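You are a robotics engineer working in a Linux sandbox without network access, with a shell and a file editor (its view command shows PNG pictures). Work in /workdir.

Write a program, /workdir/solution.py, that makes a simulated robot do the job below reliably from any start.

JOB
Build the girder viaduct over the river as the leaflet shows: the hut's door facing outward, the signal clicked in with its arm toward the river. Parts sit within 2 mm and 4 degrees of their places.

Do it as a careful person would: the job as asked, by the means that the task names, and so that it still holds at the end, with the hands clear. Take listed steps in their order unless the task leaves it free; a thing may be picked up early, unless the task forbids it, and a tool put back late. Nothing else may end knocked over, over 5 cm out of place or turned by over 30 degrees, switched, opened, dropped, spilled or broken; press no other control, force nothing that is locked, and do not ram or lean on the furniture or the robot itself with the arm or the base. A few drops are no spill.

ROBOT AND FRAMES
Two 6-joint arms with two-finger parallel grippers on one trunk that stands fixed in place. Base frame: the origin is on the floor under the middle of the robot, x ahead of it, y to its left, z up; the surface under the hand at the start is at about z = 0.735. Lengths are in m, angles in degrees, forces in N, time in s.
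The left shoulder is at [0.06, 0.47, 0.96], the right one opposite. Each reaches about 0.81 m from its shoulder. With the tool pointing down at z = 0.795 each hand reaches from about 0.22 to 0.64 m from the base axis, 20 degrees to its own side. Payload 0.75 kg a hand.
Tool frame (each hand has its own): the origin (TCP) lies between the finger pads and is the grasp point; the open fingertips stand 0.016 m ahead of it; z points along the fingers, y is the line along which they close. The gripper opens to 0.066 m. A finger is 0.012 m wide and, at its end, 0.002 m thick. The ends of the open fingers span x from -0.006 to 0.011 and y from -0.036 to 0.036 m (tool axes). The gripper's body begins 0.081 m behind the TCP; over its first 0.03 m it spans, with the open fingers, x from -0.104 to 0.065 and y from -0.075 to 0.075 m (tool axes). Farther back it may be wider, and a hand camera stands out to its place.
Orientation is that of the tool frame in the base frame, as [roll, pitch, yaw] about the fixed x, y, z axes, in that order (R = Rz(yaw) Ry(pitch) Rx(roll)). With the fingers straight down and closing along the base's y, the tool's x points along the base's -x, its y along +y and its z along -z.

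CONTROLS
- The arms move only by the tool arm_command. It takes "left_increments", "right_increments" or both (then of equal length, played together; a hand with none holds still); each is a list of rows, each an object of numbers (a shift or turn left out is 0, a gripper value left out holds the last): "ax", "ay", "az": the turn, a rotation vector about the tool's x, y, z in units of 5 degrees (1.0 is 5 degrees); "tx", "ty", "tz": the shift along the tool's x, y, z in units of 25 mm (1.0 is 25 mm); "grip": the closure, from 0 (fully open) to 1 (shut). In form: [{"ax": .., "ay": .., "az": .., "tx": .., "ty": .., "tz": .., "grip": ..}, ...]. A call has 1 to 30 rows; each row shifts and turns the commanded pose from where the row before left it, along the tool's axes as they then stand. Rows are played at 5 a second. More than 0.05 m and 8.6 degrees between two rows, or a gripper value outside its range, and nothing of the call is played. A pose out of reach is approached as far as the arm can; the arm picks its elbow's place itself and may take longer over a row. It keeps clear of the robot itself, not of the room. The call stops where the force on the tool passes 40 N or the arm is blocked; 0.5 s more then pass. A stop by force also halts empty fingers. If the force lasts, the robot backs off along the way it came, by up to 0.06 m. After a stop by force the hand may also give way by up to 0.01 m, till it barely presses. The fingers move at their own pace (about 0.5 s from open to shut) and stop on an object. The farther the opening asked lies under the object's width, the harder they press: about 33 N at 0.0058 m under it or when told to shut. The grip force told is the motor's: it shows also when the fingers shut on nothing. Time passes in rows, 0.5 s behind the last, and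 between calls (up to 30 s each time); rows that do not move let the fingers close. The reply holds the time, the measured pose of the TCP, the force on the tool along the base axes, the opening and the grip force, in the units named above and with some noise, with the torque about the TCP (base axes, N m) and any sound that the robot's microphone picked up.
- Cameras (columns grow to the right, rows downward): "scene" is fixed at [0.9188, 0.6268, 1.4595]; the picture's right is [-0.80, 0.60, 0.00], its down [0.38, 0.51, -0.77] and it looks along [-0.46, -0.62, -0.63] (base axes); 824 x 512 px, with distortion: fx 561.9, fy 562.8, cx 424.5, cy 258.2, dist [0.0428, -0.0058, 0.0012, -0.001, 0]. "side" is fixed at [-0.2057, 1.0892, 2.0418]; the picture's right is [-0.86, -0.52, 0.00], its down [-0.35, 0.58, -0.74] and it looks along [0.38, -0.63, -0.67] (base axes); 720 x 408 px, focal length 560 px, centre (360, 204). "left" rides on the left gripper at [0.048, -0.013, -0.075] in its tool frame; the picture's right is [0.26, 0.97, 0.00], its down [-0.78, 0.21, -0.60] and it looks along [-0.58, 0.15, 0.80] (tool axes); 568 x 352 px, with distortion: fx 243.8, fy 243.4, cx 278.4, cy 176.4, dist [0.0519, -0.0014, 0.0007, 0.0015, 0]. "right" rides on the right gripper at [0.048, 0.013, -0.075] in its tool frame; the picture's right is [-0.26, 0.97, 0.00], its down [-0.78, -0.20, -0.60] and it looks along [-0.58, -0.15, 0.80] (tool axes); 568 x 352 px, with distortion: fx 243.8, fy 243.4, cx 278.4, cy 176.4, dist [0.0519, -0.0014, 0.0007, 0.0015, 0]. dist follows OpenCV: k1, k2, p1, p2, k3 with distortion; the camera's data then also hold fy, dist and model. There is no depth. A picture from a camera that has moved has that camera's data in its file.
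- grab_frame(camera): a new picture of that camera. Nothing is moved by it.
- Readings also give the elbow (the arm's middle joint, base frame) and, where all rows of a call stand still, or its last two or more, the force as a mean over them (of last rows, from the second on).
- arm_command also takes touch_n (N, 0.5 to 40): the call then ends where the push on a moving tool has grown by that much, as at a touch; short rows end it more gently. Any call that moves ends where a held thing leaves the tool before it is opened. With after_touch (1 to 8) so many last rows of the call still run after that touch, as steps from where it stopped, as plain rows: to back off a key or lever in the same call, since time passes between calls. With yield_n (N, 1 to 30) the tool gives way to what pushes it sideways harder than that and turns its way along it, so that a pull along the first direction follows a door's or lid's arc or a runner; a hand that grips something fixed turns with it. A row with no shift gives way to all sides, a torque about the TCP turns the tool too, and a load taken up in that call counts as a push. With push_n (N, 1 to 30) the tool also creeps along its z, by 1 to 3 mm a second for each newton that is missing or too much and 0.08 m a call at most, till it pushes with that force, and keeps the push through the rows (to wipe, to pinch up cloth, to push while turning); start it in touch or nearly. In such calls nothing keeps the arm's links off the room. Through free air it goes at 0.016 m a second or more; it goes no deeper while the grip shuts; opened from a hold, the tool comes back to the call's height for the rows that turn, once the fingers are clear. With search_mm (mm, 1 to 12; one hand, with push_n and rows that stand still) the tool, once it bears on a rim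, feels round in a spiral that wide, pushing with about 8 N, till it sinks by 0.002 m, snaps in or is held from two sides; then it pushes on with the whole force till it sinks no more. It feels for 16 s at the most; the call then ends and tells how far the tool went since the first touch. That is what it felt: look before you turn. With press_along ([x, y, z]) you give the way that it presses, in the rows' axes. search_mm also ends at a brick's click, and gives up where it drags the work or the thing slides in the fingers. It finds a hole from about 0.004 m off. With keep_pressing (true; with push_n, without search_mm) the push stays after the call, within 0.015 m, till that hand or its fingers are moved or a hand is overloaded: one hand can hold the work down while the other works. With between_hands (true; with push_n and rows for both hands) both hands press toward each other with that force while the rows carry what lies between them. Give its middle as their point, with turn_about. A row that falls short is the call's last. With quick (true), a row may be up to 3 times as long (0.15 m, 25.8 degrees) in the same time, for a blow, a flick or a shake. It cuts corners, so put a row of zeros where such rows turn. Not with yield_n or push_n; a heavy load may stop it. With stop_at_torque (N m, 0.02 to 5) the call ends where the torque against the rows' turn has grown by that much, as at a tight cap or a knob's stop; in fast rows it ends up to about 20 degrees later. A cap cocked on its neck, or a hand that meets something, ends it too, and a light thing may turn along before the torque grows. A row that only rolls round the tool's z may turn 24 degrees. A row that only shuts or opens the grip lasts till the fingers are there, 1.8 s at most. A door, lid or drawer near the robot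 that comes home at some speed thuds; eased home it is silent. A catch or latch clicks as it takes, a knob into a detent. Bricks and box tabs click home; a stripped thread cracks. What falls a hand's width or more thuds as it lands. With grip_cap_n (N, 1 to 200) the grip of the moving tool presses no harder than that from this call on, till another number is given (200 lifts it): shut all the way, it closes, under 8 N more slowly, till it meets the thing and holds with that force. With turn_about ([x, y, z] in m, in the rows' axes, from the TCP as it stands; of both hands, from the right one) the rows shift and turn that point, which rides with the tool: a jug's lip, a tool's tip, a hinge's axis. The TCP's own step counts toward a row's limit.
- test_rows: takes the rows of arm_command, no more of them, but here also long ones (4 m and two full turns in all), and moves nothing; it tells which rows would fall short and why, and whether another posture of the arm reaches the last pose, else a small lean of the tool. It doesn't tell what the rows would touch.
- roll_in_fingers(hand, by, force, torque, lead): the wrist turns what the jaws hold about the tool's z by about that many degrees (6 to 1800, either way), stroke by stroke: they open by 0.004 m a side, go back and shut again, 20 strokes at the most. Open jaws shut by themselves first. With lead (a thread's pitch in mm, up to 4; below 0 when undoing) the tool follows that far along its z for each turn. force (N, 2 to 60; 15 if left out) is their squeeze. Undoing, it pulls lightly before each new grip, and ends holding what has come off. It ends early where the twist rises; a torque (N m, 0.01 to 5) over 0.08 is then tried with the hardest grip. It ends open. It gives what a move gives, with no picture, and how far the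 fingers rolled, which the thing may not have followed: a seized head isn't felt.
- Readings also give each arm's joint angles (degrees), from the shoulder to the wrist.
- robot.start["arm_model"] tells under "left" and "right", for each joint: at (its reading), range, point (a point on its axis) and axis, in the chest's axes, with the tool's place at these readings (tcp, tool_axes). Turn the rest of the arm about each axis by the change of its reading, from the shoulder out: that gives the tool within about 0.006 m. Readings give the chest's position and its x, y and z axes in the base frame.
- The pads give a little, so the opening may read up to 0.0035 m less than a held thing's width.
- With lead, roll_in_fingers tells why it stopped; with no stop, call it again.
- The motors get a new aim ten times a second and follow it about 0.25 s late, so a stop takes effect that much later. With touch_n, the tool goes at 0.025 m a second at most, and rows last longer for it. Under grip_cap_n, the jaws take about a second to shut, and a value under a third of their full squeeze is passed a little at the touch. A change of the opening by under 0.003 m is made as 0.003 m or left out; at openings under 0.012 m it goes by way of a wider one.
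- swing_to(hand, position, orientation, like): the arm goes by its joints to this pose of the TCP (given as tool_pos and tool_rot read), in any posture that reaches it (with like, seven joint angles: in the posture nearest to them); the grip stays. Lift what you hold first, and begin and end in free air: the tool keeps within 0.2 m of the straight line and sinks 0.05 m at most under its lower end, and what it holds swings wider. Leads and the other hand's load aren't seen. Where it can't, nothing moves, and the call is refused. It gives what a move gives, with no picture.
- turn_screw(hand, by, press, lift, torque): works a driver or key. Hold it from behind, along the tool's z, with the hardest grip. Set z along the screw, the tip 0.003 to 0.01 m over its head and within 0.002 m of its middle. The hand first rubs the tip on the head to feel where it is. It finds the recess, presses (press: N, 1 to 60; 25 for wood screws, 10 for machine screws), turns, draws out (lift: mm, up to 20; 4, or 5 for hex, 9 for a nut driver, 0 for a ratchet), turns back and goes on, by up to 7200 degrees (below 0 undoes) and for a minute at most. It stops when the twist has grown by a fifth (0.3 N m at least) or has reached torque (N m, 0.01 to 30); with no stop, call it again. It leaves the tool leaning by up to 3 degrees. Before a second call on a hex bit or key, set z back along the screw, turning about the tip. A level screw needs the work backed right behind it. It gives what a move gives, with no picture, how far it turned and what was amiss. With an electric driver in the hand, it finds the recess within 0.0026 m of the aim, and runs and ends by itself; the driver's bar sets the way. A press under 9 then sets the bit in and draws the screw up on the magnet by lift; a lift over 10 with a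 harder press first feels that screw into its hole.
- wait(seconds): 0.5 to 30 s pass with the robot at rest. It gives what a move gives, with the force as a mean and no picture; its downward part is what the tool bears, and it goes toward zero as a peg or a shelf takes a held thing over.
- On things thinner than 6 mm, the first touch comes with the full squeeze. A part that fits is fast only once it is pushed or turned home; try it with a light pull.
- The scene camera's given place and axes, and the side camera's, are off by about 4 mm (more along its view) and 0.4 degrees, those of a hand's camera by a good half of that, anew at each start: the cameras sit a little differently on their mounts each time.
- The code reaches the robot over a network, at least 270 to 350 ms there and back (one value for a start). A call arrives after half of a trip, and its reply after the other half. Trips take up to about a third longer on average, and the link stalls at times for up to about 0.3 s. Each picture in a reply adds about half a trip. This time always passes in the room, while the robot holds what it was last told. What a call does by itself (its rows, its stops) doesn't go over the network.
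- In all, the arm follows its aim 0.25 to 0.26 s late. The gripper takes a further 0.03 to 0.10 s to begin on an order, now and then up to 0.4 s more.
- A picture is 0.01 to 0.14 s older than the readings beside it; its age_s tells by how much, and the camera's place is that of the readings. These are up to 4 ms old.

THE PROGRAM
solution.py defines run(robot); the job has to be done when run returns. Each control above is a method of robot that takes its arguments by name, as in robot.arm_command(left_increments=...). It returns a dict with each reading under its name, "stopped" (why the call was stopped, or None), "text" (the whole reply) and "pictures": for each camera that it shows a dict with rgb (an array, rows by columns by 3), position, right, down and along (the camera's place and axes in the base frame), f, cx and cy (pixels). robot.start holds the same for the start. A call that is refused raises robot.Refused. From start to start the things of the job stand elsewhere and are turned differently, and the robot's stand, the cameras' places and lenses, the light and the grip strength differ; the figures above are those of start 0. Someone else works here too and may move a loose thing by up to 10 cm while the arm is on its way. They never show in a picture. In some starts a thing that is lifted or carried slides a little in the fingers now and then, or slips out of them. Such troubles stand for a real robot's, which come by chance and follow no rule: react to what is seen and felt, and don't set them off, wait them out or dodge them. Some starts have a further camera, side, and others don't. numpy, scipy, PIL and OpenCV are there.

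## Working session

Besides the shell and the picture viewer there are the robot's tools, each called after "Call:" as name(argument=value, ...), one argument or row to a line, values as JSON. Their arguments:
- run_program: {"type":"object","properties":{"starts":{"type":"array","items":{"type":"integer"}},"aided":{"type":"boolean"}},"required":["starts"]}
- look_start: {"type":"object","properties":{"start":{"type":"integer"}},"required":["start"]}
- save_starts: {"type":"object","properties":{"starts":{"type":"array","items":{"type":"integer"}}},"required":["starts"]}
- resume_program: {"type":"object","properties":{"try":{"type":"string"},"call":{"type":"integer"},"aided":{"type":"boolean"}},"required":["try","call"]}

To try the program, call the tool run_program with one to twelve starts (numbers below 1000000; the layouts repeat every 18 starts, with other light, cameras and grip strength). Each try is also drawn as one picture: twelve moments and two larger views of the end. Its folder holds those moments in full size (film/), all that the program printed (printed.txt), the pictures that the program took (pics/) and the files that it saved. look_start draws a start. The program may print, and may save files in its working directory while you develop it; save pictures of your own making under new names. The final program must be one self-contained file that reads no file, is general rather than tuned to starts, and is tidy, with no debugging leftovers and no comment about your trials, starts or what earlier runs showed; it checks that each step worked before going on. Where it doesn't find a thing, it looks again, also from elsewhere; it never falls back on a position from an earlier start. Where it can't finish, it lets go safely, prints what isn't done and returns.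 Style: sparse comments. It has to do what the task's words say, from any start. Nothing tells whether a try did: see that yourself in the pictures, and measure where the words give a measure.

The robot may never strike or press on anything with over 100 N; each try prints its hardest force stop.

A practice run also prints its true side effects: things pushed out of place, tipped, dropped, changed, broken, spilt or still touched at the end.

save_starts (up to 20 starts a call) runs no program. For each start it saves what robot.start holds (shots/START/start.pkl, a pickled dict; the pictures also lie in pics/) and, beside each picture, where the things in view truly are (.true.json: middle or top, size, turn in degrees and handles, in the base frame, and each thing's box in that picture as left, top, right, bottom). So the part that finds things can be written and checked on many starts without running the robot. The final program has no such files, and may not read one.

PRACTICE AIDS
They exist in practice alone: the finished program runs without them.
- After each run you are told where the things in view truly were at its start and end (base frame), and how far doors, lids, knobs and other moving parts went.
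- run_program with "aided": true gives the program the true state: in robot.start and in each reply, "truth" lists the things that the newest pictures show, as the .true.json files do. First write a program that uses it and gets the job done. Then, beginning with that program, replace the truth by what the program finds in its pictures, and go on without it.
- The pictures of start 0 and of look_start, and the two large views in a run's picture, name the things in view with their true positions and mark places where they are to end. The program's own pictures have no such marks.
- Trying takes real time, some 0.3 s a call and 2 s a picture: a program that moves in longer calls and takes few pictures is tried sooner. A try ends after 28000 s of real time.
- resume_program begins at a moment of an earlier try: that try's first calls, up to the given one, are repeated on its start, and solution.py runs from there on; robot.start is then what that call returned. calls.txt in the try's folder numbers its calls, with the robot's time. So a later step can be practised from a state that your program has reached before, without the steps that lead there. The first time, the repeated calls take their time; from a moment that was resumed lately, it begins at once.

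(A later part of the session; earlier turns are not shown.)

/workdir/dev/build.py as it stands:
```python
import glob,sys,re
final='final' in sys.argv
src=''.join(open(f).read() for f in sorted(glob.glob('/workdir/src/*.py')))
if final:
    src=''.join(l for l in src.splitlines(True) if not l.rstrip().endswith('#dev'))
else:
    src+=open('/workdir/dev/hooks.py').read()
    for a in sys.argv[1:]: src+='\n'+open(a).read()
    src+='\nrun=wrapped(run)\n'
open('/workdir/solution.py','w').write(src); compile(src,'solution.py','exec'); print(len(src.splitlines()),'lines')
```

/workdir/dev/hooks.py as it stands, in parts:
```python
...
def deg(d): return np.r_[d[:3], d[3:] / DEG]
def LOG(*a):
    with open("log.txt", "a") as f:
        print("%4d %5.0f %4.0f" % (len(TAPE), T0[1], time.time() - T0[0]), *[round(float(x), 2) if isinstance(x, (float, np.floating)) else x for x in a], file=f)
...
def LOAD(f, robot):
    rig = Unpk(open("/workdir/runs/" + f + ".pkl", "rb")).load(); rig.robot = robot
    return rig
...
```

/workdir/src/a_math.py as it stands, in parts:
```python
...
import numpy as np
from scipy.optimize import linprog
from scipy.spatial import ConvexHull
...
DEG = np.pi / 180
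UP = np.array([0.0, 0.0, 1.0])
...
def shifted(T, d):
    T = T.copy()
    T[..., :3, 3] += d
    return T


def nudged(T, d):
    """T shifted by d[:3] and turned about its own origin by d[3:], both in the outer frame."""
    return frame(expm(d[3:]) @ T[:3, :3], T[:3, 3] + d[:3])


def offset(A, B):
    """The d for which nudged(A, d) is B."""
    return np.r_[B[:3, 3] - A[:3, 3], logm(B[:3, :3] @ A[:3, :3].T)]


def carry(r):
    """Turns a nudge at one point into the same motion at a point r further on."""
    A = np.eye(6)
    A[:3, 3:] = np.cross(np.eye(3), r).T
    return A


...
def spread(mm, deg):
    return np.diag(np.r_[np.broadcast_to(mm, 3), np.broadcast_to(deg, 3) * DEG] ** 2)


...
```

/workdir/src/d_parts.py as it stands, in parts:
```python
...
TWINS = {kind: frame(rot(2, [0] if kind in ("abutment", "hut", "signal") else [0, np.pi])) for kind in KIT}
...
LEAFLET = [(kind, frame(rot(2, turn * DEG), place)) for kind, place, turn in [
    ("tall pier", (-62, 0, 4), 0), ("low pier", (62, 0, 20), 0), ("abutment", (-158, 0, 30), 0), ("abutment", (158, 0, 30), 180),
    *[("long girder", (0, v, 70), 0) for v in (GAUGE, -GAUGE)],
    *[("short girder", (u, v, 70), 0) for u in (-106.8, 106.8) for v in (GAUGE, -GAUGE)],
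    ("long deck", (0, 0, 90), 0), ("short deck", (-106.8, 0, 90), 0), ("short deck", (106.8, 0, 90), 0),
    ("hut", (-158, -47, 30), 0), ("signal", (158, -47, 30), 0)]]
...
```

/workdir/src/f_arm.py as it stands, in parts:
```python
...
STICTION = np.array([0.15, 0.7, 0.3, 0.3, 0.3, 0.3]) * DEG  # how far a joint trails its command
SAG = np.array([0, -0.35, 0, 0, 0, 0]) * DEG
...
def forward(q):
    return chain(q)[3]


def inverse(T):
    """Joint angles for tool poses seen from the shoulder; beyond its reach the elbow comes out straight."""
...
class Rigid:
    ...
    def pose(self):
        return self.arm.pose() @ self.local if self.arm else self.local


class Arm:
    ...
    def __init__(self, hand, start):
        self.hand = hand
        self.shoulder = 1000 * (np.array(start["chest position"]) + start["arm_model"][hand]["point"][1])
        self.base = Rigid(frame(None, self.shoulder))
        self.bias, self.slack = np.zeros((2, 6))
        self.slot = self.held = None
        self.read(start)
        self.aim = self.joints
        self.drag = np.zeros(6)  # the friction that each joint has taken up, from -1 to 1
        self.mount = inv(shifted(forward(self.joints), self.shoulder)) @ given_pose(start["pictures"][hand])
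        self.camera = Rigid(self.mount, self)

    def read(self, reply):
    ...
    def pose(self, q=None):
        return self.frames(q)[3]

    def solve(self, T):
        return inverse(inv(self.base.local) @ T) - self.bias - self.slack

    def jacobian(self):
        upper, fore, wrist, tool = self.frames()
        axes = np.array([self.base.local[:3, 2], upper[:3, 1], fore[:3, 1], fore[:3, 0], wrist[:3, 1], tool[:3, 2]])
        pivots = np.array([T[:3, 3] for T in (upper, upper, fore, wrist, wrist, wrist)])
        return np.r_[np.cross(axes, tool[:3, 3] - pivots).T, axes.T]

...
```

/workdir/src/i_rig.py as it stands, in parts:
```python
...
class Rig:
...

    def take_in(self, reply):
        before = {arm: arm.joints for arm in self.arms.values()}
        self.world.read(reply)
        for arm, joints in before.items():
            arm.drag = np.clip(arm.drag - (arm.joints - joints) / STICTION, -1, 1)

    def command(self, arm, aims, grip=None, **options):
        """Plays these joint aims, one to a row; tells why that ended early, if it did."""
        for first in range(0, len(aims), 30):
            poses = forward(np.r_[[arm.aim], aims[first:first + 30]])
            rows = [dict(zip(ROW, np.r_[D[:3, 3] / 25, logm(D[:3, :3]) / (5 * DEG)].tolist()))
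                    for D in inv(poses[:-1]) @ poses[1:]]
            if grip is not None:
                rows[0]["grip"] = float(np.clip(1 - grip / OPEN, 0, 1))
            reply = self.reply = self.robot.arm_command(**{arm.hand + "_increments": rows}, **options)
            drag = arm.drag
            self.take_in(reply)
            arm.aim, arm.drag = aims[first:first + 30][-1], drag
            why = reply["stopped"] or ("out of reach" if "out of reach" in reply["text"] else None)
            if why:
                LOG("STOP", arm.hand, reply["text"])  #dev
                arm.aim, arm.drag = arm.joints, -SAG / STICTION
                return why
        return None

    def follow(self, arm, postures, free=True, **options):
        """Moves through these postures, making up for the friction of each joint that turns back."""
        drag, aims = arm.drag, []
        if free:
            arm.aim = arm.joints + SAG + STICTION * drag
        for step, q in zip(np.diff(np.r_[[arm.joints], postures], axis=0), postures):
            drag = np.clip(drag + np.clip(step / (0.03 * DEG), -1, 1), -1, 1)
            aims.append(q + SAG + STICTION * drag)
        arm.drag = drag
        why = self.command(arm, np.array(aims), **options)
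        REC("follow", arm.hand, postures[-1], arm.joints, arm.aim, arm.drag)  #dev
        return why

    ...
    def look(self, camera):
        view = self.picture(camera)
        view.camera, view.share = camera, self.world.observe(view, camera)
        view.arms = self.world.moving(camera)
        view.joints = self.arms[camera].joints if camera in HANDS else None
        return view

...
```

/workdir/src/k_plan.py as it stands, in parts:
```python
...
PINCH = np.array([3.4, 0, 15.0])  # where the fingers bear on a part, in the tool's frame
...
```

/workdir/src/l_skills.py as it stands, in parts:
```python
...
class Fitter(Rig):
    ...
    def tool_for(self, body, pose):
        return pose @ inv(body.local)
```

```bash
cd /workdir; cat runs/014_start3/log.txt | cut -c1-230
```

```text
   2   260    4 same [ 2.84 -4.22 22.13 -1.81 -1.46 -0.47] [ 0.02 -1.96 -0.5  -0.49  0.09  0.63] [41.7, 43.1, 0.0, 58.5, -8.9, 69.3, 42.4]
   3   262    6 same [ 2.93 -3.82 22.03 -1.6  -1.37 -0.23] [ 0.02 -1.81 -0.78 -0.38  0.45  0.4 ] [41.8, 43.3, 0.0, 58.3, -9.0, 69.6, 42.6]
   4   265    8 same [ 2.54 -3.42 22.62 -1.8  -1.56 -0.16] [ 0.02 -2.2  -0.15 -0.36 -0.05  0.27] [41.8, 42.9, 0.0, 58.9, -9.0, 69.1, 42.8]
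   5   267   10 same [ 2.94 -4.32 23.03 -1.8  -1.46 -0.37] [ 0.01 -1.96 -0.68 -0.48  0.28  0.54] [41.8, 43.1, 0.0, 58.5, -8.9, 69.3, 42.5]
   6   270   12 same [ 2.84 -3.42 22.82 -1.7  -1.57 -0.25] [ 0.02 -2.11 -0.35 -0.31  0.11  0.36] [41.8, 42.9, 0.0, 58.9, -9.1, 69.2, 42.7]
   7   272   14 same [ 2.14 -3.43 22.93 -1.8  -1.46 -0.27] [ 0.02 -2.24 -0.14 -0.45  0.04  0.41] [41.7, 42.8, 0.0, 59.0, -8.9, 69.1, 42.7]
   8   275   16 same [ 2.26 -3.52 23.52 -2.   -1.76 -0.3 ] [ 0.01 -2.53  0.31 -0.38 -0.48  0.34] [41.7, 42.5, 0.0, 59.5, -9.0, 68.6, 42.7]
   9   277   18 same [ 2.55 -3.42 22.32 -1.89 -1.66 -0.08] [ 0.02 -2.29  0.09 -0.34 -0.33  0.14] [41.7, 42.7, 0.0, 59.3, -9.0, 68.7, 42.9]
  10   278   19 still [ 2.55 -3.32 21.82 -1.89 -1.66 -0.08] [ 0.03 -2.28  0.17 -0.34 -0.41  0.13] [41.7, 42.7, 0.0, 59.3, -9.0, 68.7, 42.9]
  11   279   19 still [ 2.54 -3.22 21.62 -1.8  -1.56 -0.06] [ 0.03 -2.17 -0.01 -0.34 -0.21  0.15] [41.7, 42.8, 0.0, 59.4, -9.0, 68.7, 42.9]
  12   280   20 still [ 2.45 -3.12 21.42 -1.8  -1.57 -0.06] [ 0.03 -2.19  0.07 -0.33 -0.27  0.14] [41.7, 42.8, 0.0, 59.4, -9.0, 68.7, 42.9]
  13   281   21 still [ 2.45 -3.02 21.11 -1.8  -1.57 -0.06] [ 0.04 -2.19  0.13 -0.33 -0.32  0.14] [41.7, 42.8, 0.0, 59.4, -9.0, 68.7, 42.9]
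  14   282   22 still [ 2.25 -2.63 20.81 -1.79 -1.57 -0.06] [ 0.06 -2.28  0.35 -0.32 -0.46  0.13] [41.7, 42.8, 0.0, 59.4, -9.0, 68.6, 42.9]
  15   283   23 still [ 2.25 -2.53 20.51 -1.79 -1.57 -0.06] [ 0.07 -2.28  0.41 -0.32 -0.52  0.13] [41.7, 42.8, 0.0, 59.4, -9.0, 68.6, 42.9]
  16   285   24 wait [ 2.45 -2.63 20.21 -1.79 -1.57 -0.06] [ 0.07 -2.21  0.34 -0.32 -0.52  0.14] [41.7, 42.9, 0.0, 59.5, -9.0, 68.6, 42.9]
  17   286   25 wait [ 2.44 -2.53 20.01 -1.7  -1.47 -0.04] [ 0.08 -2.1   0.16 -0.32 -0.31  0.15] [41.7, 42.9, 0.0, 59.5, -9.0, 68.6, 42.9]
  18   287   26 wait [ 2.44 -2.43 19.71 -1.7  -1.47 -0.04] [ 0.08 -2.1   0.22 -0.32 -0.37  0.15] [41.7, 42.9, 0.0, 59.5, -9.0, 68.6, 42.9]
  19   289   27 wait [ 2.25 -2.43 19.51 -1.69 -1.47 -0.04] [ 0.07 -2.13  0.31 -0.31 -0.43  0.12] [41.7, 42.9, 0.0, 59.5, -9.0, 68.6, 42.9]
  20   291   29 x+.3 [ 2.83 -1.82 23.5  -1.59 -1.57  0.37] [ 0.08 -2.28 -0.18 -0.14  0.26 -0.22] [41.7, 42.8, 0.0, 58.9, -9.2, 69.3, 43.3]
  21   294   31 x+.3 [ 2.84 -3.22 22.92 -1.89 -1.56  0.12] [ 0.07 -2.21 -0.18 -0.4  -0.03  0.04] [41.7, 42.8, 0.0, 59.0, -8.9, 69.0, 43.0]
  22   296   33 x+.3 [ 3.13 -2.01 22.8  -1.59 -1.67  0.28] [ 0.07 -2.23 -0.12 -0.07  0.06 -0.18] [41.7, 42.8, 0.0, 59.0, -9.2, 69.1, 43.2]
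  23   298   35 x+.3 [ 3.04 -4.02 23.62 -1.99 -1.56 -0.11] [ 0.06 -2.16 -0.42 -0.52  0.05  0.3 ] [41.7, 42.9, 0.0, 58.7, -8.8, 69.1, 42.7]
  24   301   37 x+.3 [ 3.35 -2.72 22.71 -1.9  -1.66 -0.08] [ 0.13 -2.28 -0.01 -0.37 -0.26  0.27] [41.6, 42.8, 0.0, 59.1, -9.0, 68.8, 42.8]
  25   303   40 x+.3 [ 4.23 -2.51 23.19 -1.69 -1.67  0.25] [ 0.14 -2.02 -0.59 -0.18  0.24 -0.04] [41.6, 43.0, 0.0, 58.7, -9.2, 69.2, 43.2]
  26   306   42 x+.3 [ 3.84 -3.01 22.81 -1.9  -1.66 -0.19] [ 0.15 -2.15 -0.26 -0.39 -0.15  0.41] [41.6, 42.9, 0.0, 58.9, -9.0, 68.9, 42.7]
  27   308   44 x+.3 [ 3.84 -3.51 24.01 -1.99 -1.56 -0.01] [ 0.15 -2.1  -0.6  -0.53  0.17  0.31] [41.6, 43.0, 0.0, 58.6, -8.9, 69.2, 42.8]
  28   311   46 roll+.1 [ 3.64 -2.01 22.59 -1.69 -1.67  0.16] [ 0.14 -2.19 -0.14 -0.18 -0.04  0.02] [41.6, 42.9, 0.0, 59.0, -9.2, 69.1, 43.1]
  29   313   48 roll+.1 [ 3.13 -2.72 24.51 -1.89 -1.56  0.31] [ 0.12 -2.29 -0.34 -0.39  0.23 -0.07] [41.6, 42.8, 0.0, 58.8, -9.0, 69.2, 43.1]
  30   316   50 roll+.1 [ 2.14 -1.73 22.9  -1.79 -1.57  0.04] [ 0.12 -2.54  0.43 -0.33 -0.26  0.12] [41.6, 42.5, 0.0, 59.6, -9.0, 68.7, 42.9]
  31   318   52 roll+.1 [ 3.35 -3.02 22.4  -1.99 -1.66  0.1 ] [ 0.13 -2.24 -0.02 -0.41 -0.32  0.08] [41.6, 42.8, 0.0, 59.2, -8.9, 68.7, 43.0]
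  32   320   54 roll+.1 [ 3.44 -2.52 20.69 -1.7  -1.57 -0.14] [ 0.13 -2.03 -0.1  -0.29 -0.22  0.31] [41.6, 43.0, 0.0, 59.1, -9.1, 68.8, 42.7]
  33   323   56 roll+.1 [ 3.63 -2.12 19.59 -1.41 -1.37 -0.29] [ 0.15 -1.73 -0.45 -0.23  0.15  0.52] [41.6, 43.3, 0.0, 58.7, -9.1, 69.2, 42.6]
  34   325   59 roll+.1 [ 3.73 -2.21 24.19 -1.61 -1.57 -0.23] [ 0.15 -2.16 -0.53 -0.26  0.39  0.51] [41.6, 42.8, 0.0, 58.7, -9.1, 69.4, 42.6]
  35   328   61 roll+.1 [ 4.23 -3.11 21.39 -1.7  -1.67  0.05] [ 0.1  -1.85 -0.54 -0.19  0.    0.1 ] [41.6, 43.2, 0.0, 58.6, -9.1, 69.1, 42.9]
  36   331   64 slower [ 4.04 -2.8  22.48 -1.88 -1.87  0.62] [ 0.08 -2.15 -0.17 -0.09 -0.25 -0.55] [41.7, 42.9, 0.0, 58.9, -9.3, 68.9, 43.6]
  37   335   67 slower [ 2.52 -2.53 19.18 -1.39 -1.37  0.22] [ 0.01 -1.78 -0.27 -0.13  0.13 -0.16] [41.7, 43.2, 0.0, 58.9, -9.2, 69.1, 43.2]
  38   338   70 slower [ 3.74 -3.91 21.69 -1.88 -1.76  0.41] [ 0.01 -1.95 -0.41 -0.19 -0.17 -0.39] [41.7, 43.1, 0.0, 58.7, -9.1, 68.9, 43.4]
  39   342   73 slower [ 3.35 -3.61 22.19 -1.98 -1.86  0.3 ] [ 0.02 -2.23  0.03 -0.2  -0.48 -0.3 ] [41.8, 42.8, 0.0, 59.2, -9.1, 68.5, 43.4]
  40   345   76 slower [ 3.44 -4.31 23.2  -1.99 -1.66  0.19] [ 0.02 -2.04 -0.55 -0.39  0.03 -0.07] [41.8, 43.0, 0.0, 58.6, -9.0, 69.1, 43.1]
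  41   348   79 slower [ 3.24 -3.11 22.58 -1.78 -1.76  0.43] [ 0.01 -2.16 -0.18 -0.11 -0.1  -0.42] [41.8, 42.9, 0.0, 59.0, -9.2, 68.9, 43.5]
  42   350   80 sharp [ 4.32 -4.3  23.28 -1.78 -1.66  0.53] [ 0.01 -1.72 -1.15 -0.2   0.5  -0.4 ] [41.8, 43.3, 0.0, 58.0, -9.2, 69.6, 43.4]
  43   352   82 sharp [ 4.82 -5.79 23.88 -1.88 -1.66  0.5 ] [-0.04 -1.46 -1.75 -0.29  0.77 -0.38] [41.8, 43.6, 0.0, 57.4, -9.0, 69.8, 43.3]
  44   354   83 sharp [ 3.72 -3.9  24.17 -1.78 -1.76  0.73] [-0.03 -1.98 -0.83 -0.08  0.41 -0.69] [41.8, 43.1, 0.0, 58.3, -9.3, 69.5, 43.7]
  45   355   85 sharp [ 4.12 -4.89 23.87 -1.69 -1.86  0.35] [-0.11 -1.78 -1.13  0.01  0.45 -0.4 ] [41.9, 43.2, 0.0, 58.1, -9.4, 69.5, 43.4]
  46   357   87 sharp [ 3.83 -4.7  21.17 -1.68 -1.76  0.55] [-0.1  -1.64 -0.87 -0.01  0.16 -0.64] [41.9, 43.4, 0.0, 58.3, -9.3, 69.2, 43.6]
  47   359   88 sharp [ 3.44 -4.   20.57 -1.78 -1.86  0.54] [-0.07 -1.92 -0.23  0.01 -0.34 -0.67] [41.9, 43.1, 0.0, 58.9, -9.4, 68.7, 43.8]
  47   359   88 end, MB 124
```

```bash
cd /workdir
cat > exp/e5.py <<'E'
SPARE = np.array([0.3, 1.0, 0.5, 0.4, 0.4, 0.5]) * DEG
def slipped(w, body, mm, deg_):
    C = carry(body.local[:3, 3] - PINCH)
    w.P[body.slot, body.slot] += C @ spread(mm, (deg_ / 4, deg_, deg_ / 4)) @ C.T
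def run(robot):
    rig = LOAD("011_start3/hover", robot); w = rig.world
    body = next(b for b in w.parts if b.arm); arm = body.arm
    place = LEAFLET[0][1]
    if (w.river.pose @ place)[:3, 0] @ body.pose[:3, 0] < 0: place = place @ TWINS[body.kind][1]
    at = lambda h, d=np.zeros(6): rig.tool_for(body, nudged(w.river.pose @ place, d + np.r_[h * UP, 0, 0, 0]))
    off = lambda: deg(offset(w.river.pose @ place, body.pose))
    lag = None; n = 0
    for trial in range(21):
        mode = trial % 3
        d = np.zeros(6); slide = np.zeros(3)
        if mode == 1: d = np.r_[.6, .6, .9, 2.5 * DEG, -1.5 * DEG, 0]; slide = np.array([-3., -3, 0])
        if mode == 2: d = np.r_[-.6, .6, .9, 2.5 * DEG, 1.5 * DEG, 0]; slide = np.array([3., -3, 0])
        for k in range(5):
            goal = at(8.5, d); q = arm.solve(goal); away = arm.solve(shifted(goal, 5 * UP)) - q
            side = np.where(away > -1e-4, 1, -1)
            if lag is None: lag = SAG - side * STICTION
            top = q + lag + away + side * (2 * STICTION + SPARE)
            rows = [(arm.aim + top) / 2, top, top, (top + q + lag + away) / 2] + [q + lag + away * t for t in (1, .5, 0)]
            if k == 0: rows = [inverse(shifted(forward(arm.aim), h * UP)) for h in (8, 16)] + rows[1:]
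            rig.command(arm, np.array(rows)); n += 1
            lag = lag + (q - arm.joints) / min(n, 2)
            if k == 0:
                slipped(w, body, .4, 2); b0 = body.local; rig.look(arm.hand); moved = deg(offset(b0, body.local))
            miss = offset(arm.pose(), at(8.5, d))
            if np.linalg.norm(miss[:2]) < .5 and abs(miss[5]) < .35 * DEG: break
        o1 = off(); A = forward(arm.aim); drop = o1[2] - 6 + 3.5
        rows = [inverse(shifted(A, -drop * t * UP)) for t in (.35, .7, 1)]
        if mode: rows += [inverse(shifted(A, -drop * UP + slide * t)) for t in (.5, 1)]
        rig.command(arm, np.array(rows)); o2 = off()
        if o2[2] > 4.2:
            rig.command(arm, np.array([inverse(shifted(A, -drop * UP + min(1 + t / 6, 3) * np.array([np.cos(t * .9), np.sin(t * .9), 0]))) for t in range(21)] + [rows[2]]))
        LOG("mode", mode, "hops", k + 1, "inhand", moved, "hover", o1, "down", o2, "IN" if o2[2] < 4.2 else ("dither", off().round(2)))
E
python dev/build.py exp/e5.py
```

```text
1919 lines
```

Call:
resume_program(
  try="011_start3",
  call=69,
)

```text
start 3: the program ran to its end; ended at 551 s after 133 calls; force stops 0; side effects: via tall is still touched; picture: runs/015_start3/film.png
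truly, at the start (base frame, m): tall pier middle [0.329, 0.278, 0.78], turned 91.0 degrees; low pier middle [0.57, 0.278, 0.772], turned -45.0 degrees; abutment middle [0.629, -0.258, 0.78], turned -151.0 degrees; abutment middle [0.533, -0.299, 0.78], turned -111.0 degrees; long girder middle [0.345, 0.05, 0.757], turned -90.0 degrees; short girder middle [0.308, 0.187, 0.757], turned -116.0 degrees; short girder middle [0.345, -0.09, 0.757], turned -90.0 degrees; long girder middle [0.596, 0.174, 0.757], turned 90.0 degrees; short girder middle [0.363, 0.315, 0.757], turned -176.0 degrees; short girder middle [0.393, -0.09, 0.757], turned -90.0 degrees; long track deck middle [0.438, 0.466, 0.746], turned 161.0 degrees; short track deck middle [0.39, -0.211, 0.75], turned -153.0 degrees; short track deck middle [0.361, -0.321, 0.75], turned 14.0 degrees; brick hut middle [0.304, 0.109, 0.765], turned 0.0 degrees; semaphore signal middle [0.44, 0.298, 0.798], turned -90.0 degrees; river scene middle [0.505, 0.05, 0.766], turned -90.0 degrees
truly, at the end (base frame, m): tall pier middle [0.504, 0.108, 0.791], turned -91.0 degrees; low pier middle [0.57, 0.278, 0.772], turned -45.0 degrees; abutment middle [0.629, -0.258, 0.78], turned -150.0 degrees; abutment middle [0.533, -0.299, 0.78], turned -111.0 degrees; long girder middle [0.345, 0.05, 0.757], turned -90.0 degrees; short girder middle [0.308, 0.187, 0.757], turned -116.0 degrees; short girder middle [0.345, -0.09, 0.757], turned -90.0 degrees; long girder middle [0.596, 0.174, 0.757], turned 90.0 degrees; short girder middle [0.363, 0.315, 0.757], turned -176.0 degrees; short girder middle [0.393, -0.09, 0.757], turned -90.0 degrees; long track deck middle [0.438, 0.466, 0.746], turned 161.0 degrees;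 short track deck middle [0.39, -0.211, 0.75], turned -153.0 degrees; short track deck middle [0.361, -0.321, 0.75], turned 14.0 degrees; brick hut middle [0.304, 0.109, 0.765], turned 0.0 degrees; semaphore signal middle [0.44, 0.297, 0.798], turned -90.0 degrees; river scene middle [0.505, 0.05, 0.766], turned -90.0 degrees
```

```bash
cd /workdir; cat runs/015_start3/log.txt | cut -c1-260
```

```text
   7   269   12 mode 0 hops 5 inhand [-0.06 -0.06 -0.2   0.   -0.07 -0.06] hover [-0.89  1.13  8.45  0.41  0.11  0.33] down [ 0.21  0.1   3.94  0.31 -0.09  0.23] IN
  12   279   23 mode 1 hops 3 inhand [-2.81 -0.41  0.52  0.33 -2.38 -0.14] hover [ 0.81  0.56  8.47  2.34 -1.51 -0.11] down [-0.69  0.45  2.17  2.55 -1.51  0.14] IN
  16   286   31 mode 2 hops 2 inhand [-2.33 -0.24  0.24  0.19 -2.03 -0.  ] hover [-0.78  1.28  9.66  2.67  1.55  0.13] down [0.19 0.34 1.09 3.08 1.85 0.16] IN
  24   305   53 mode 0 hops 5 inhand [-0.28  0.05 -0.08 -0.08 -0.23 -0.07] hover [ 1.13 -0.94  9.43 -0.09 -0.25  0.08] down [ 1.67 -1.37  5.92 -0.18 -0.35  0.17] ('dither', array([ 3.03, -2.65,  5.61, -0.18, -0.54,  0.37]))
  31   319   67 mode 1 hops 5 inhand [-1.48  1.05  0.18 -0.84 -1.13  0.07] hover [ 2.    0.9  10.52  2.44 -1.68  0.06] down [ 1.36  1.23  0.3   2.54 -1.78  0.1 ] IN
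  35   330   83 mode 2 hops 1 inhand [-3.13  0.09  0.19 -0.1  -2.68 -0.11] hover [ 2.45  1.35  6.62  3.04 -0.87  0.18] down [ 5.52 -0.96  5.88  2.98 -1.18  0.12] ('dither', array([ 4.38, -0.2 ,  5.87,  2.89, -1.36,  0.44]))
  43   349  106 mode 0 hops 5 inhand [ 1.33 -1.28 -0.23  1.04  1.02 -0.14] hover [ 1.15 -1.11  8.52  0.04 -0.03  0.13] down [ 1.   -0.42  5.41  0.04 -0.14  0.05] ('dither', array([ 0.41, -0.31, -0.09,  0.35,  0.06,  0.17]))
  51   368  129 mode 1 hops 5 inhand [-1.98 -0.34  0.04  0.31 -1.68 -0.04] hover [ 1.89 -0.39 10.7   2.33 -1.76 -0.09] down [ 2.51 -0.23  5.39  2.52 -2.06 -0.15] ('dither', array([ 2.66, -0.38,  5.2 ,  2.63, -1.97, -0.16]))
  59   388  151 mode 2 hops 5 inhand [-1.3   0.77 -0.03 -0.66 -1.09  0.09] hover [-0.13  1.78  9.58  2.58  1.51  0.23] down [1.29 0.03 6.1  2.68 1.62 0.51] ('dither', array([-1.11,  0.34,  0.11,  2.79,  1.71,  0.23]))
  67   407  173 mode 0 hops 5 inhand [-2.95  0.1  -0.21 -0.1  -2.54 -0.04] hover [ 0.16 -1.34 10.51 -0.12 -0.09 -0.07] down [ 1.14 -1.9   5.8  -0.23 -0.29  0.05] ('dither', array([ 1.58, -2.38,  5.7 , -0.42, -0.39,  0.45]))
  75   426  196 mode 1 hops 5 inhand [-0.36  0.3  -0.06 -0.24 -0.31 -0.01] hover [ 1.19 -0.19 10.67  2.22 -1.64  0.08] down [ 3.73 -1.1   6.14  1.92 -2.03  0.31] ('dither', array([ 3.97, -2.48,  5.94,  1.93, -1.93,  0.5 ]))
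  81   441  215 mode 2 hops 3 inhand [ 1.51  0.09 -0.15 -0.1   1.22  0.07] hover [-0.53  0.96  9.25  2.64  1.54 -0.01] down [ 1.55 -0.07  4.36  2.75  1.75  0.16] ('dither', array([1.18, 0.04, 3.31, 2.34, 1.46, 0.21]))
  87   452  227 mode 0 hops 4 inhand [ 6.15  0.26 -0.37 -0.22  5.37  0.05] hover [ 0.18  0.27  7.74  0.1   0.18 -0.02] down [0.03 0.56 2.62 0.1  0.08 0.09] IN
  95   472  249 mode 1 hops 5 inhand [-2.49 -0.7   0.    0.6  -2.16 -0.13] hover [-1.06  2.79  6.56  2.78 -1.14 -0.31] down [-0.53  2.59  6.15  2.78 -1.24 -0.2 ] ('dither', array([ 1.83,  0.77,  5.04,  2.68, -1.43, -0.11]))
 101   484  261 mode 2 hops 4 inhand [-0.88  0.84 -0.05 -0.71 -0.64  0.04] hover [-0.73  0.71  8.11  2.52  1.45 -0.1 ] down [2.4  0.05 1.42 2.62 1.56 0.19] IN
 105   490  269 mode 0 hops 2 inhand [ 1.87 -0.01 -0.22 -0.03  1.52 -0.  ] hover [-0.35 -0.33  9.64 -0.19 -0.07  0.29] down [-0.19 -0.04  2.02 -0.19 -0.17  0.21] IN
 110   500  279 mode 1 hops 3 inhand [-3.18 -0.18  0.26  0.21 -2.64  0.03] hover [ 0.52  0.63 10.37  2.43 -1.56  0.16] down [ 0.21  0.86  1.26  2.54 -1.55  0.38] IN
 117   514  292 mode 2 hops 5 inhand [-1.79 -0.04 -0.05  0.01 -1.58  0.04] hover [-0.29  1.27  8.44  2.45  1.33 -0.12] down [0.65 0.48 0.87 2.76 1.64 0.15] IN
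 121   521  300 mode 0 hops 2 inhand [ 0.11 -0.27 -0.07  0.21  0.08 -0.01] hover [ 0.66 -0.51 10.38 -0.17 -0.34 -0.03] down [-0.18  0.83  1.1   0.04  0.06  0.18] IN
 125   531  314 mode 1 hops 1 inhand [-2.27  0.38  0.   -0.28 -1.9   0.  ] hover [ 2.73  0.61  9.23  2.65 -3.42  0.13] down [ 2.63  0.88  4.98  2.72 -3.27  0.12] ('dither', array([ 3.12,  0.83,  4.98,  2.82, -3.27,  0.11]))
 133   551  342 mode 2 hops 5 inhand [-0.42 -0.12 -0.22  0.07 -0.42 -0.04] hover [-4.03  2.4   3.44  3.1   2.29 -0.18] down [ 1.86 -2.71 15.48  2.09  1.31 -0.13] ('dither', array([-3.93, -1.67,  6.08,  2.51,  2.  , -0.33]))
 133   551  342 end, MB 165
```

```bash
cd /workdir
python - <<'E'
def sub(f,a,b):
    s=open(f).read(); assert s.count(a)==1,(f,a,s.count(a)); open(f,'w').write(s.replace(a,b))
sub('src/a_math.py','from scipy.optimize import linprog','from scipy.optimize import linprog, nnls')
sub('src/i_rig.py','''    def take_in(self, reply):
        before = {arm: arm.joints for arm in self.arms.values()}
        self.world.read(reply)
        for arm, joints in before.items():
            arm.drag = np.clip(arm.drag - (arm.joints - joints) / STICTION, -1, 1)

''','')
sub('src/i_rig.py','''            drag = arm.drag
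            self.take_in(reply)
            arm.aim, arm.drag = aims[first:first + 30][-1], drag
''','''            self.world.read(reply)
            arm.aim, arm.arrival = aims[first:first + 30][-1], arm.joints
''')
sub('src/i_rig.py','arm.aim = arm.joints + SAG + STICTION * drag','arm.aim = arm.arrival + SAG + STICTION * drag')
sub('src/i_rig.py','self.take_in(reply)\n        return View','self.world.read(reply)\n        return View')
sub('src/f_arm.py','        self.aim = self.joints\n','        self.aim = self.arrival = self.joints  # arrival: as the last move ended, before the joints crept on\n')
E
cat > exp/e6.py <<'E'
SHORT = np.array([0.2, 0.2, 0.3, 0.3, 0.3, 0.5]) * DEG
SPARE = np.array([0.3, 1.0, 0.5, 0.4, 0.4, 0.5]) * DEG
def slipped(w, body, mm, deg_):
    C = carry(body.local[:3, 3] - PINCH)
    w.P[body.slot, body.slot] += C @ spread(mm, (deg_ / 4, deg_, deg_ / 4)) @ C.T
def line_up(self, arm, goal, back):
    q = arm.solve(goal); away = arm.solve(shifted(goal, back)) - q
    side = np.where(away > 1e-4, -1, 1)
    start = q + away - side * SHORT
    top = start - side * SPARE
    lift = arm.solve(shifted(arm.pose(), back * max(0, (arm.pose(start)[:3, 3] - arm.pose()[:3, 3]) @ back / (back @ back))))
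    self.follow(arm, np.array([(arm.joints + lift) / 2, lift, (lift + top) / 2, top, top] + [top + (start - top) * t for t in (.25, .5, .75, 1)]), free=arm.free)
    arm.free = True
def inch(self, arm, goal, foot, scale, keep):
    now = arm.pose(arm.arrival)
    miss = offset(now @ foot, goal @ foot)
    J = carry(now[:3, :3] @ foot[:3, 3]) @ arm.jacobian()
    wanted = np.linalg.solve(J, miss) - arm.drag * SHORT * keep
    A = np.r_[J / scale[:, None], np.eye(6) / (2 * DEG)]
    step = arm.drag * nnls(A * arm.drag, A @ wanted)[0]
    n = 1 + int(np.linalg.norm(miss[:3]) / 3.5)
    self.command(arm, arm.aim + step * np.linspace(0, 1, n + 1)[1:, None])
    return (wanted - step) / DEG
def run(robot):
    rig = LOAD("011_start3/hover", robot); w = rig.world
    for a in rig.arms.values(): a.arrival = a.joints; a.free = True
    body = next(b for b in w.parts if b.arm); arm = body.arm
    place = LEAFLET[0][1]
    if (w.river.pose @ place)[:3, 0] @ body.pose[:3, 0] < 0: place = place @ TWINS[body.kind][1]
    at = lambda h: rig.tool_for(body, shifted(w.river.pose @ place, h * UP))
    off = lambda: deg(offset(w.river.pose @ place, body.pose))
    scale = np.r_[.2, .2, 1.5, .8 * DEG, .8 * DEG, .25 * DEG]
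    for trial in range(16):
        line_up(rig, arm, at(6), 13 * UP)
        slipped(w, body, .4, 2); b0 = body.local; rig.look(arm.hand); moved = deg(offset(b0, body.local))
        LOG("top", off(), "inhand", moved)
        if abs(moved[4]) > .5:
            line_up(rig, arm, at(6), 13 * UP); LOG("top", off())
        for h, keep in ((15, .45), (11.5, .15), (8.5, .03), (2.5, 0)):
            left = inch(rig, arm, at(h), body.local, scale, keep)
            LOG("  ", h, off(), left)
        LOG("IN" if off()[2] < 4.4 else "OUT"); arm.free = False
E
python dev/build.py exp/e6.py
```

```text
1917 lines
```

Call:
resume_program(
  try="011_start3",
  call=69,
)

```text
start 3: the program ran to its end; ended at 414 s after 104 calls; force stops 0; side effects: via tall is still touched; picture: runs/016_start3/film.png
truly, at the start (base frame, m): tall pier middle [0.329, 0.278, 0.78], turned 91.0 degrees; low pier middle [0.57, 0.278, 0.772], turned -45.0 degrees; abutment middle [0.629, -0.258, 0.78], turned -151.0 degrees; abutment middle [0.533, -0.299, 0.78], turned -111.0 degrees; long girder middle [0.345, 0.05, 0.757], turned -90.0 degrees; short girder middle [0.308, 0.187, 0.757], turned -116.0 degrees; short girder middle [0.345, -0.09, 0.757], turned -90.0 degrees; long girder middle [0.596, 0.174, 0.757], turned 90.0 degrees; short girder middle [0.363, 0.315, 0.757], turned -176.0 degrees; short girder middle [0.393, -0.09, 0.757], turned -90.0 degrees; long track deck middle [0.438, 0.466, 0.746], turned 161.0 degrees; short track deck middle [0.39, -0.211, 0.75], turned -153.0 degrees; short track deck middle [0.361, -0.321, 0.75], turned 14.0 degrees; brick hut middle [0.304, 0.109, 0.765], turned 0.0 degrees; semaphore signal middle [0.44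, 0.298, 0.798], turned -90.0 degrees; river scene middle [0.505, 0.05, 0.766], turned -90.0 degrees
truly, at the end (base frame, m): tall pier middle [0.505, 0.113, 0.787], turned -90.0 degrees; low pier middle [0.57, 0.278, 0.772], turned -45.0 degrees; abutment middle [0.629, -0.258, 0.78], turned -151.0 degrees; abutment middle [0.533, -0.299, 0.78], turned -111.0 degrees; long girder middle [0.345, 0.05, 0.757], turned -90.0 degrees; short girder middle [0.308, 0.187, 0.757], turned -116.0 degrees; short girder middle [0.345, -0.09, 0.757], turned -90.0 degrees; long girder middle [0.596, 0.174, 0.757], turned 90.0 degrees; short girder middle [0.363, 0.315, 0.757], turned -176.0 degrees; short girder middle [0.393, -0.09, 0.757], turned -90.0 degrees; long track deck middle [0.438, 0.466, 0.746], turned 161.0 degrees; short track deck middle [0.39, -0.211, 0.75], turned -153.0 degrees; short track deck middle [0.361, -0.321, 0.75], turned 13.0 degrees; brick hut middle [0.304, 0.109, 0.765], turned 0.0 degrees; semaphore signal middle [0.44, 0.297, 0.798], turned -90.0 degrees; river scene middle [0.505, 0.05, 0.766], turned -90.0 degrees
```

```bash
cd /workdir; cat runs/016_start3/log.txt | cut -c16-160
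```

```text
 top [-1.53 -3.28 21.29 -0.24 -0.26 -0.49] inhand [ 0.06 -0.15 -0.15  0.09  0.03 -0.09]
    15 [-1.65 -1.55 17.92 -0.    0.   -0.24] [ 0.01  0.02 -0.05 -0.04  0.04  0.03]
    11.5 [-1.23  2.13  8.5   0.5   0.49  0.06] [-0.  0. -0.  0.  0.  0.]
    8.5 [0.72 0.31 6.19 0.11 0.1  0.4 ] [-0.06 -0.24 -0.02  0.    0.21  0.1 ]
    2.5 [ 1.6  -1.42  5.49 -0.29 -0.29  0.23] [-0.05 -0.01 -0.29  0.01  0.39  0.21]
 OUT
 top [-2.2  -3.22 22.07  0.28  0.3  -0.49] inhand [ 0.53  0.21 -0.14 -0.17  0.44  0.01]
    15 [-0.76 -0.28 15.08  0.01  0.09 -0.21] [ 0.01 -0.13  0.24 -0.01 -0.22 -0.02]
    11.5 [-1.13  0.45 11.58  0.11  0.29 -0.09] [ 0.  0. -0. -0.  0.  0.]
    8.5 [ 1.47 -0.49 10.16 -0.09 -0.21  0.28] [-0.02  0.   -0.    0.05  0.   -0.03]
    2.5 [ 1.53 -1.03  5.66 -0.48 -0.51  0.22] [-0.01  0.34 -0.7  -0.05  0.68  0.14]
 OUT
 top [-1.66 -2.59 21.32  0.16 -0.06 -0.52] inhand [-0.03  0.1  -0.   -0.08 -0.01  0.  ]
    15 [ 0.39 -2.67 17.63 -0.22 -0.41 -0.44] [ 0.12  0.   -0.03 -0.27  0.01  0.2 ]
    11.5 [ 0.84  1.01 11.61 -0.   -0.01  0.3 ] [ 0.05  0.   -0.01 -0.11  0.    0.08]
    8.5 [ 0.51  1.24  6.2  -0.19 -0.12  0.38] [-0.12  0.21 -1.17 -0.01  1.41  0.31]
    2.5 [ 0.33 -0.24  0.   -0.69 -0.52  0.2 ] [-0.15  0.57 -1.71  0.04  1.88  0.29]
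 IN
 top [-0.05 -4.51 22.71 -0.52 -1.71 -0.66] inhand [-1.96 -0.52  0.25  0.39 -1.66 -0.14]
 top [-0.46 -2.21 21.03 -0.15 -0.03 -0.31]
    15 [-0.46 -2.01 17.42 -0.15 -0.03 -0.3 ] [ 0. -0.  0. -0.  0. -0.]
    11.5 [-0.97 -0.88 12.22 -0.04  0.27  0.02] [-0.  0. -0. -0.  0.  0.]
    8.5 [-0.08 -0.31  9.   -0.14  0.06  0.02] [-0. -0.  0.  0. -0. -0.]
    2.5 [ 0.37  0.27  2.28  0.06 -0.04  0.07] [-0.04  0.   -0.    0.09  0.01 -0.07]
 IN
 top [-0.92 -2.99 20.3   0.01 -0.56 -0.37] inhand [-0.65  0.09  0.05 -0.09 -0.53 -0.07]
 top [-0.6  -3.34 25.16 -0.58 -0.15 -0.53]
    15 [-2.26  0.98 12.13  0.34  0.53  0.13] [ 0.  0.  0.  0. -0.  0.]
    11.5 [-1.09  0.16 12.03  0.24  0.33  0.11] [ 0.01 -0.14  0.24 -0.01 -0.21  0.09]
    8.5 [ 2.87 -2.14 10.01 -0.37 -0.56 -0.06] [ 0.01 -0.02  0.04 -0.01 -0.03  0.01]
    2.5 [ 0.8  -0.57  5.2  -0.16 -0.36 -0.02] [ 0.01  0.19 -0.4  -0.06  0.38  0.09]
 OUT
 top [-0.58 -2.83 23.34 -0.36  0.09 -0.41] inhand [ 0.16 -0.    0.15  0.01  0.15  0.03]
    15 [-0.23 -1.12 17.17 -0.25  0.19 -0.22] [-0.  0. -0.  0. -0.  0.]
    11.5 [-0.95 -0.18 11.46 -0.15  0.29 -0.19] [-0.09  0.01 -0.    0.21  0.01 -0.15]
    8.5 [-0.03  2.5   7.22  0.35  0.18  0.3 ] [-0.08  0.01 -0.    0.19  0.01 -0.14]
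    2.5 [ 0.88 -0.49 -0.2  -0.25 -0.51  0.14] [-0.11  0.29 -1.41 -0.12  1.63  0.4 ]
 IN
 top [-1.05 -2.41 24.48 -0.17 -0.04 -0.29] inhand [ 0.01  0.32 -0.18 -0.29  0.01 -0.01]
    15 [-0.33 -0.73 15.97  0.03  0.11 -0.05] [-0. -0.  0.  0.  0.  0.]
    11.5 [-1.06  0.17 11.56  0.04  0.21 -0.04] [-0.  0.  0.  0. -0. -0.]
    8.5 [-0.69  0.51  8.35  0.14  0.3  -0.02] [-0.  0. -0.  0.  0. -0.]
    2.5 [ 1.35 -0.72  5.53 -0.26 -0.29  0.14] [-0.04  0.   -0.    0.08  0.01 -0.06]
 OUT
 top [-1.43 -2.52 24.18 -0.28  0.26 -0.21] inhand [ 0.49  0.1  -0.09 -0.11  0.4  -0.02]
    15 [-0.39 -1.35 15.71 -0.26  0.32 -0.27] [-0.03  0.   -0.    0.06  0.   -0.04]
    11.5 [ 0.53  1.07 11.47  0.04  0.01  0.2 ] [-0.11  0.01 -0.    0.25  0.02 -0.18]
    8.5 [ 0.62  0.5   6.96 -0.16 -0.19  0.09] [-0.11  0.22 -1.03 -0.02  1.2   0.25]
    2.5 [ 0.38 -0.07  1.05 -0.35 -0.29  0.07] [-0.08  0.56 -1.33  0.    1.35  0.18]
 IN
 top [ 0.21 -0.91 20.67  0.4  -2.1  -0.32] inhand [-3.07  0.49  0.65 -0.34 -2.46  0.15]
 top [ 0.79 -4.63 24.8  -0.67 -0.3  -1.06]
    15 [-1.02 -0.97 18.17 -0.25 -0.   -0.09] [-0.  0. -0.  0.  0.  0.]
    11.5 [-0.11 -1.17 11.27 -0.25 -0.   -0.08] [-0.    0.01 -0.02 -0.    0.02  0.  ]
    8.5 [-1.86  1.91  5.86  0.56  0.58  0.22] [-0.  0. -0.  0.  0. -0.]
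    2.5 [ 1.71  0.79  3.12  0.15 -0.31  0.1 ] [ 0.01 -0.08  0.14 -0.01 -0.12  0.08]
 IN
 top [-0.42 -4.9  25.26 -1.23  0.41 -0.5 ] inhand [ 1.06 -0.84 -0.29  0.66  0.75 -0.16]
 top [-1.73 -4.06 21.52 -0.64  0.22 -0.6 ]
    15 [-1.31 -1.41 17.47 -0.24 -0.09 -0.32] [ 0.  0.  0. -0.  0. -0.]
    11.5 [-1.44  3.09  9.23  0.86  0.19  0.05] [-0.    0.12 -0.23 -0.01  0.21  0.02]
    8.5 [ 3.01 -0.91  8.22 -0.05 -0.69  0.24] [ 0.12 -0.03 -0.64 -0.54  0.82  0.58]
    2.5 [ 2.89 -0.54  5.31 -0.44 -1.09  0.3 ] [ 0.09  0.3  -1.19 -0.47  1.29  0.55]
 OUT
 top [-0.46 -3.12 23.8  -0.52 -0.02 -0.36] inhand [ 0.09 -0.07 -0.33  0.02  0.03 -0.01]
    15 [-1.56 -0.67 15.25  0.02  0.34 -0.1 ] [-0.01  0.   -0.    0.02  0.   -0.01]
    11.5 [-0.14 -0.87 10.83  0.02  0.04 -0.28] [-0.  0. -0.  0.  0.  0.]
    8.5 [-0.4  -0.37  8.42  0.02 -0.06 -0.27] [-0. -0.  0.  0. -0.  0.]
    2.5 [-0.73  0.33  5.21  0.02  0.04 -0.07] [ 0.    0.   -0.   -0.01  0.    0.01]
 OUT
 top [-0.84 -2.91 21.88 -0.58 -0.08 -0.49] inhand [-0.16  0.06  0.09 -0.03 -0.12  0.02]
    15 [-2.97  0.47 14.73  0.26  0.61 -0.19] [-0.01  0.12 -0.24  0.02  0.22  0.01]
    11.5 [ 1.42 -0.47 12.68  0.05 -0.18  0.2 ] [ 0.  0. -0.  0.  0.  0.]
    8.5 [ 1.84 -0.63  9.07 -0.14 -0.48  0.29] [ 0.02  0.02 -0.32 -0.17  0.38  0.21]
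    2.5 [ 0.21 -0.01 -0.05 -0.34 -0.58 -0.21] [ 0.04  0.51 -1.21 -0.24  1.18  0.35]
 IN
 top [-0.11 -4.18 21.68 -0.6  -1.08 -0.41] inhand [-1.22 -0.06  0.3   0.07 -1.02 -0.11]
 top [-2.05 -2.35 20.93 -0.07  0.24 -0.37]
    15 [-0.84 -0.65 18.22 -0.07  0.23 -0.27] [ 0.  0. -0.  0.  0.  0.]
    11.5 [ 0.21 -0.99 12.01 -0.17  0.13 -0.27] [-0.03  0.   -0.    0.07  0.   -0.05]
    8.5 [ 1.62  1.03  9.47  0.12 -0.17  0.09] [-0.06  0.   -0.    0.13  0.01 -0.09]
    2.5 [ 0.03  0.23 -0.34 -0.37 -0.37  0.06] [-0.08  0.38 -1.38 -0.18  1.48  0.36]
 IN
 top [ 1.86 -2.28 22.76  0.12 -1.73 -0.51] inhand [-2.22  0.53  0.29 -0.43 -1.76  0.1 ]
 top [-3.94 -0.95 20.45  0.17  0.67 -0.55]
    15 [ 1.23 -3.46 19.71 -0.44 -0.32 -0.19] [-0.  0. -0.  0.  0.  0.]
    11.5 [ 0.71 -1.33 11.99 -0.33 -0.22 -0.16] [-0.  0. -0.  0.  0. -0.]
    8.5 [-0.51  1.08  6.78  0.27  0.07  0.1 ] [-0.01  0.03 -0.07  0.01  0.06 -0.01]
    2.5 [ 0.98  0.67  3.77 -0.03 -0.13  0.09] [ 0.04  0.28 -0.63 -0.16  0.58  0.16]
 IN
 top [-3.19 -3.76 21.42 -0.58  1.52 -0.45] inhand [ 1.86 -0.71 -0.39  0.53  1.37 -0.12]
 top [-0.74 -3.32 23.89 -0.4   0.13 -0.72]
    15 [-0.95  0.12 15.14  0.   -0.08 -0.24] [-0. -0. -0.  0.  0.  0.]
    11.5 [-2.07  0.98 11.14  0.21  0.22  0.09] [ 0.03  0.19 -0.37 -0.08  0.33  0.08]
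    8.5 [ 0.63 -1.15  9.03 -0.2  -0.28 -0.05] [ 0.06  0.09 -0.18 -0.14  0.16  0.13]
    2.5 [ 1.13 -1.55  6.12 -0.2  -0.28 -0.04] [ 0.01  0.   -0.   -0.02  0.    0.01]
 OUT
 top [ 0.36 -1.57 21.1   0.3  -1.51 -0.71] inhand [-2.25  0.45  0.12 -0.34 -1.74  0.07]
 top [-2.19 -2.97 21.99 -0.14  0.27 -0.75]
    15 [ 0.49 -4.08 20.78 -0.45 -0.22 -0.56] [-0.  0. -0. -0.  0.  0.]
    11.5 [-0.79  0.02 11.04 -0.13 -0.02  0.39] [ 0. -0. -0. -0.  0. -0.]
    8.5 [-0.29 -0.08  8.44 -0.13 -0.02  0.4 ] [ 0.01  0.24 -0.48 -0.04  0.42  0.41]
    2.5 [ 1.63  0.83  3.71 -0.13 -0.33  0.31] [-0.01  0.21 -0.42 -0.    0.37  0.33]
 IN
 end, MB 162
```

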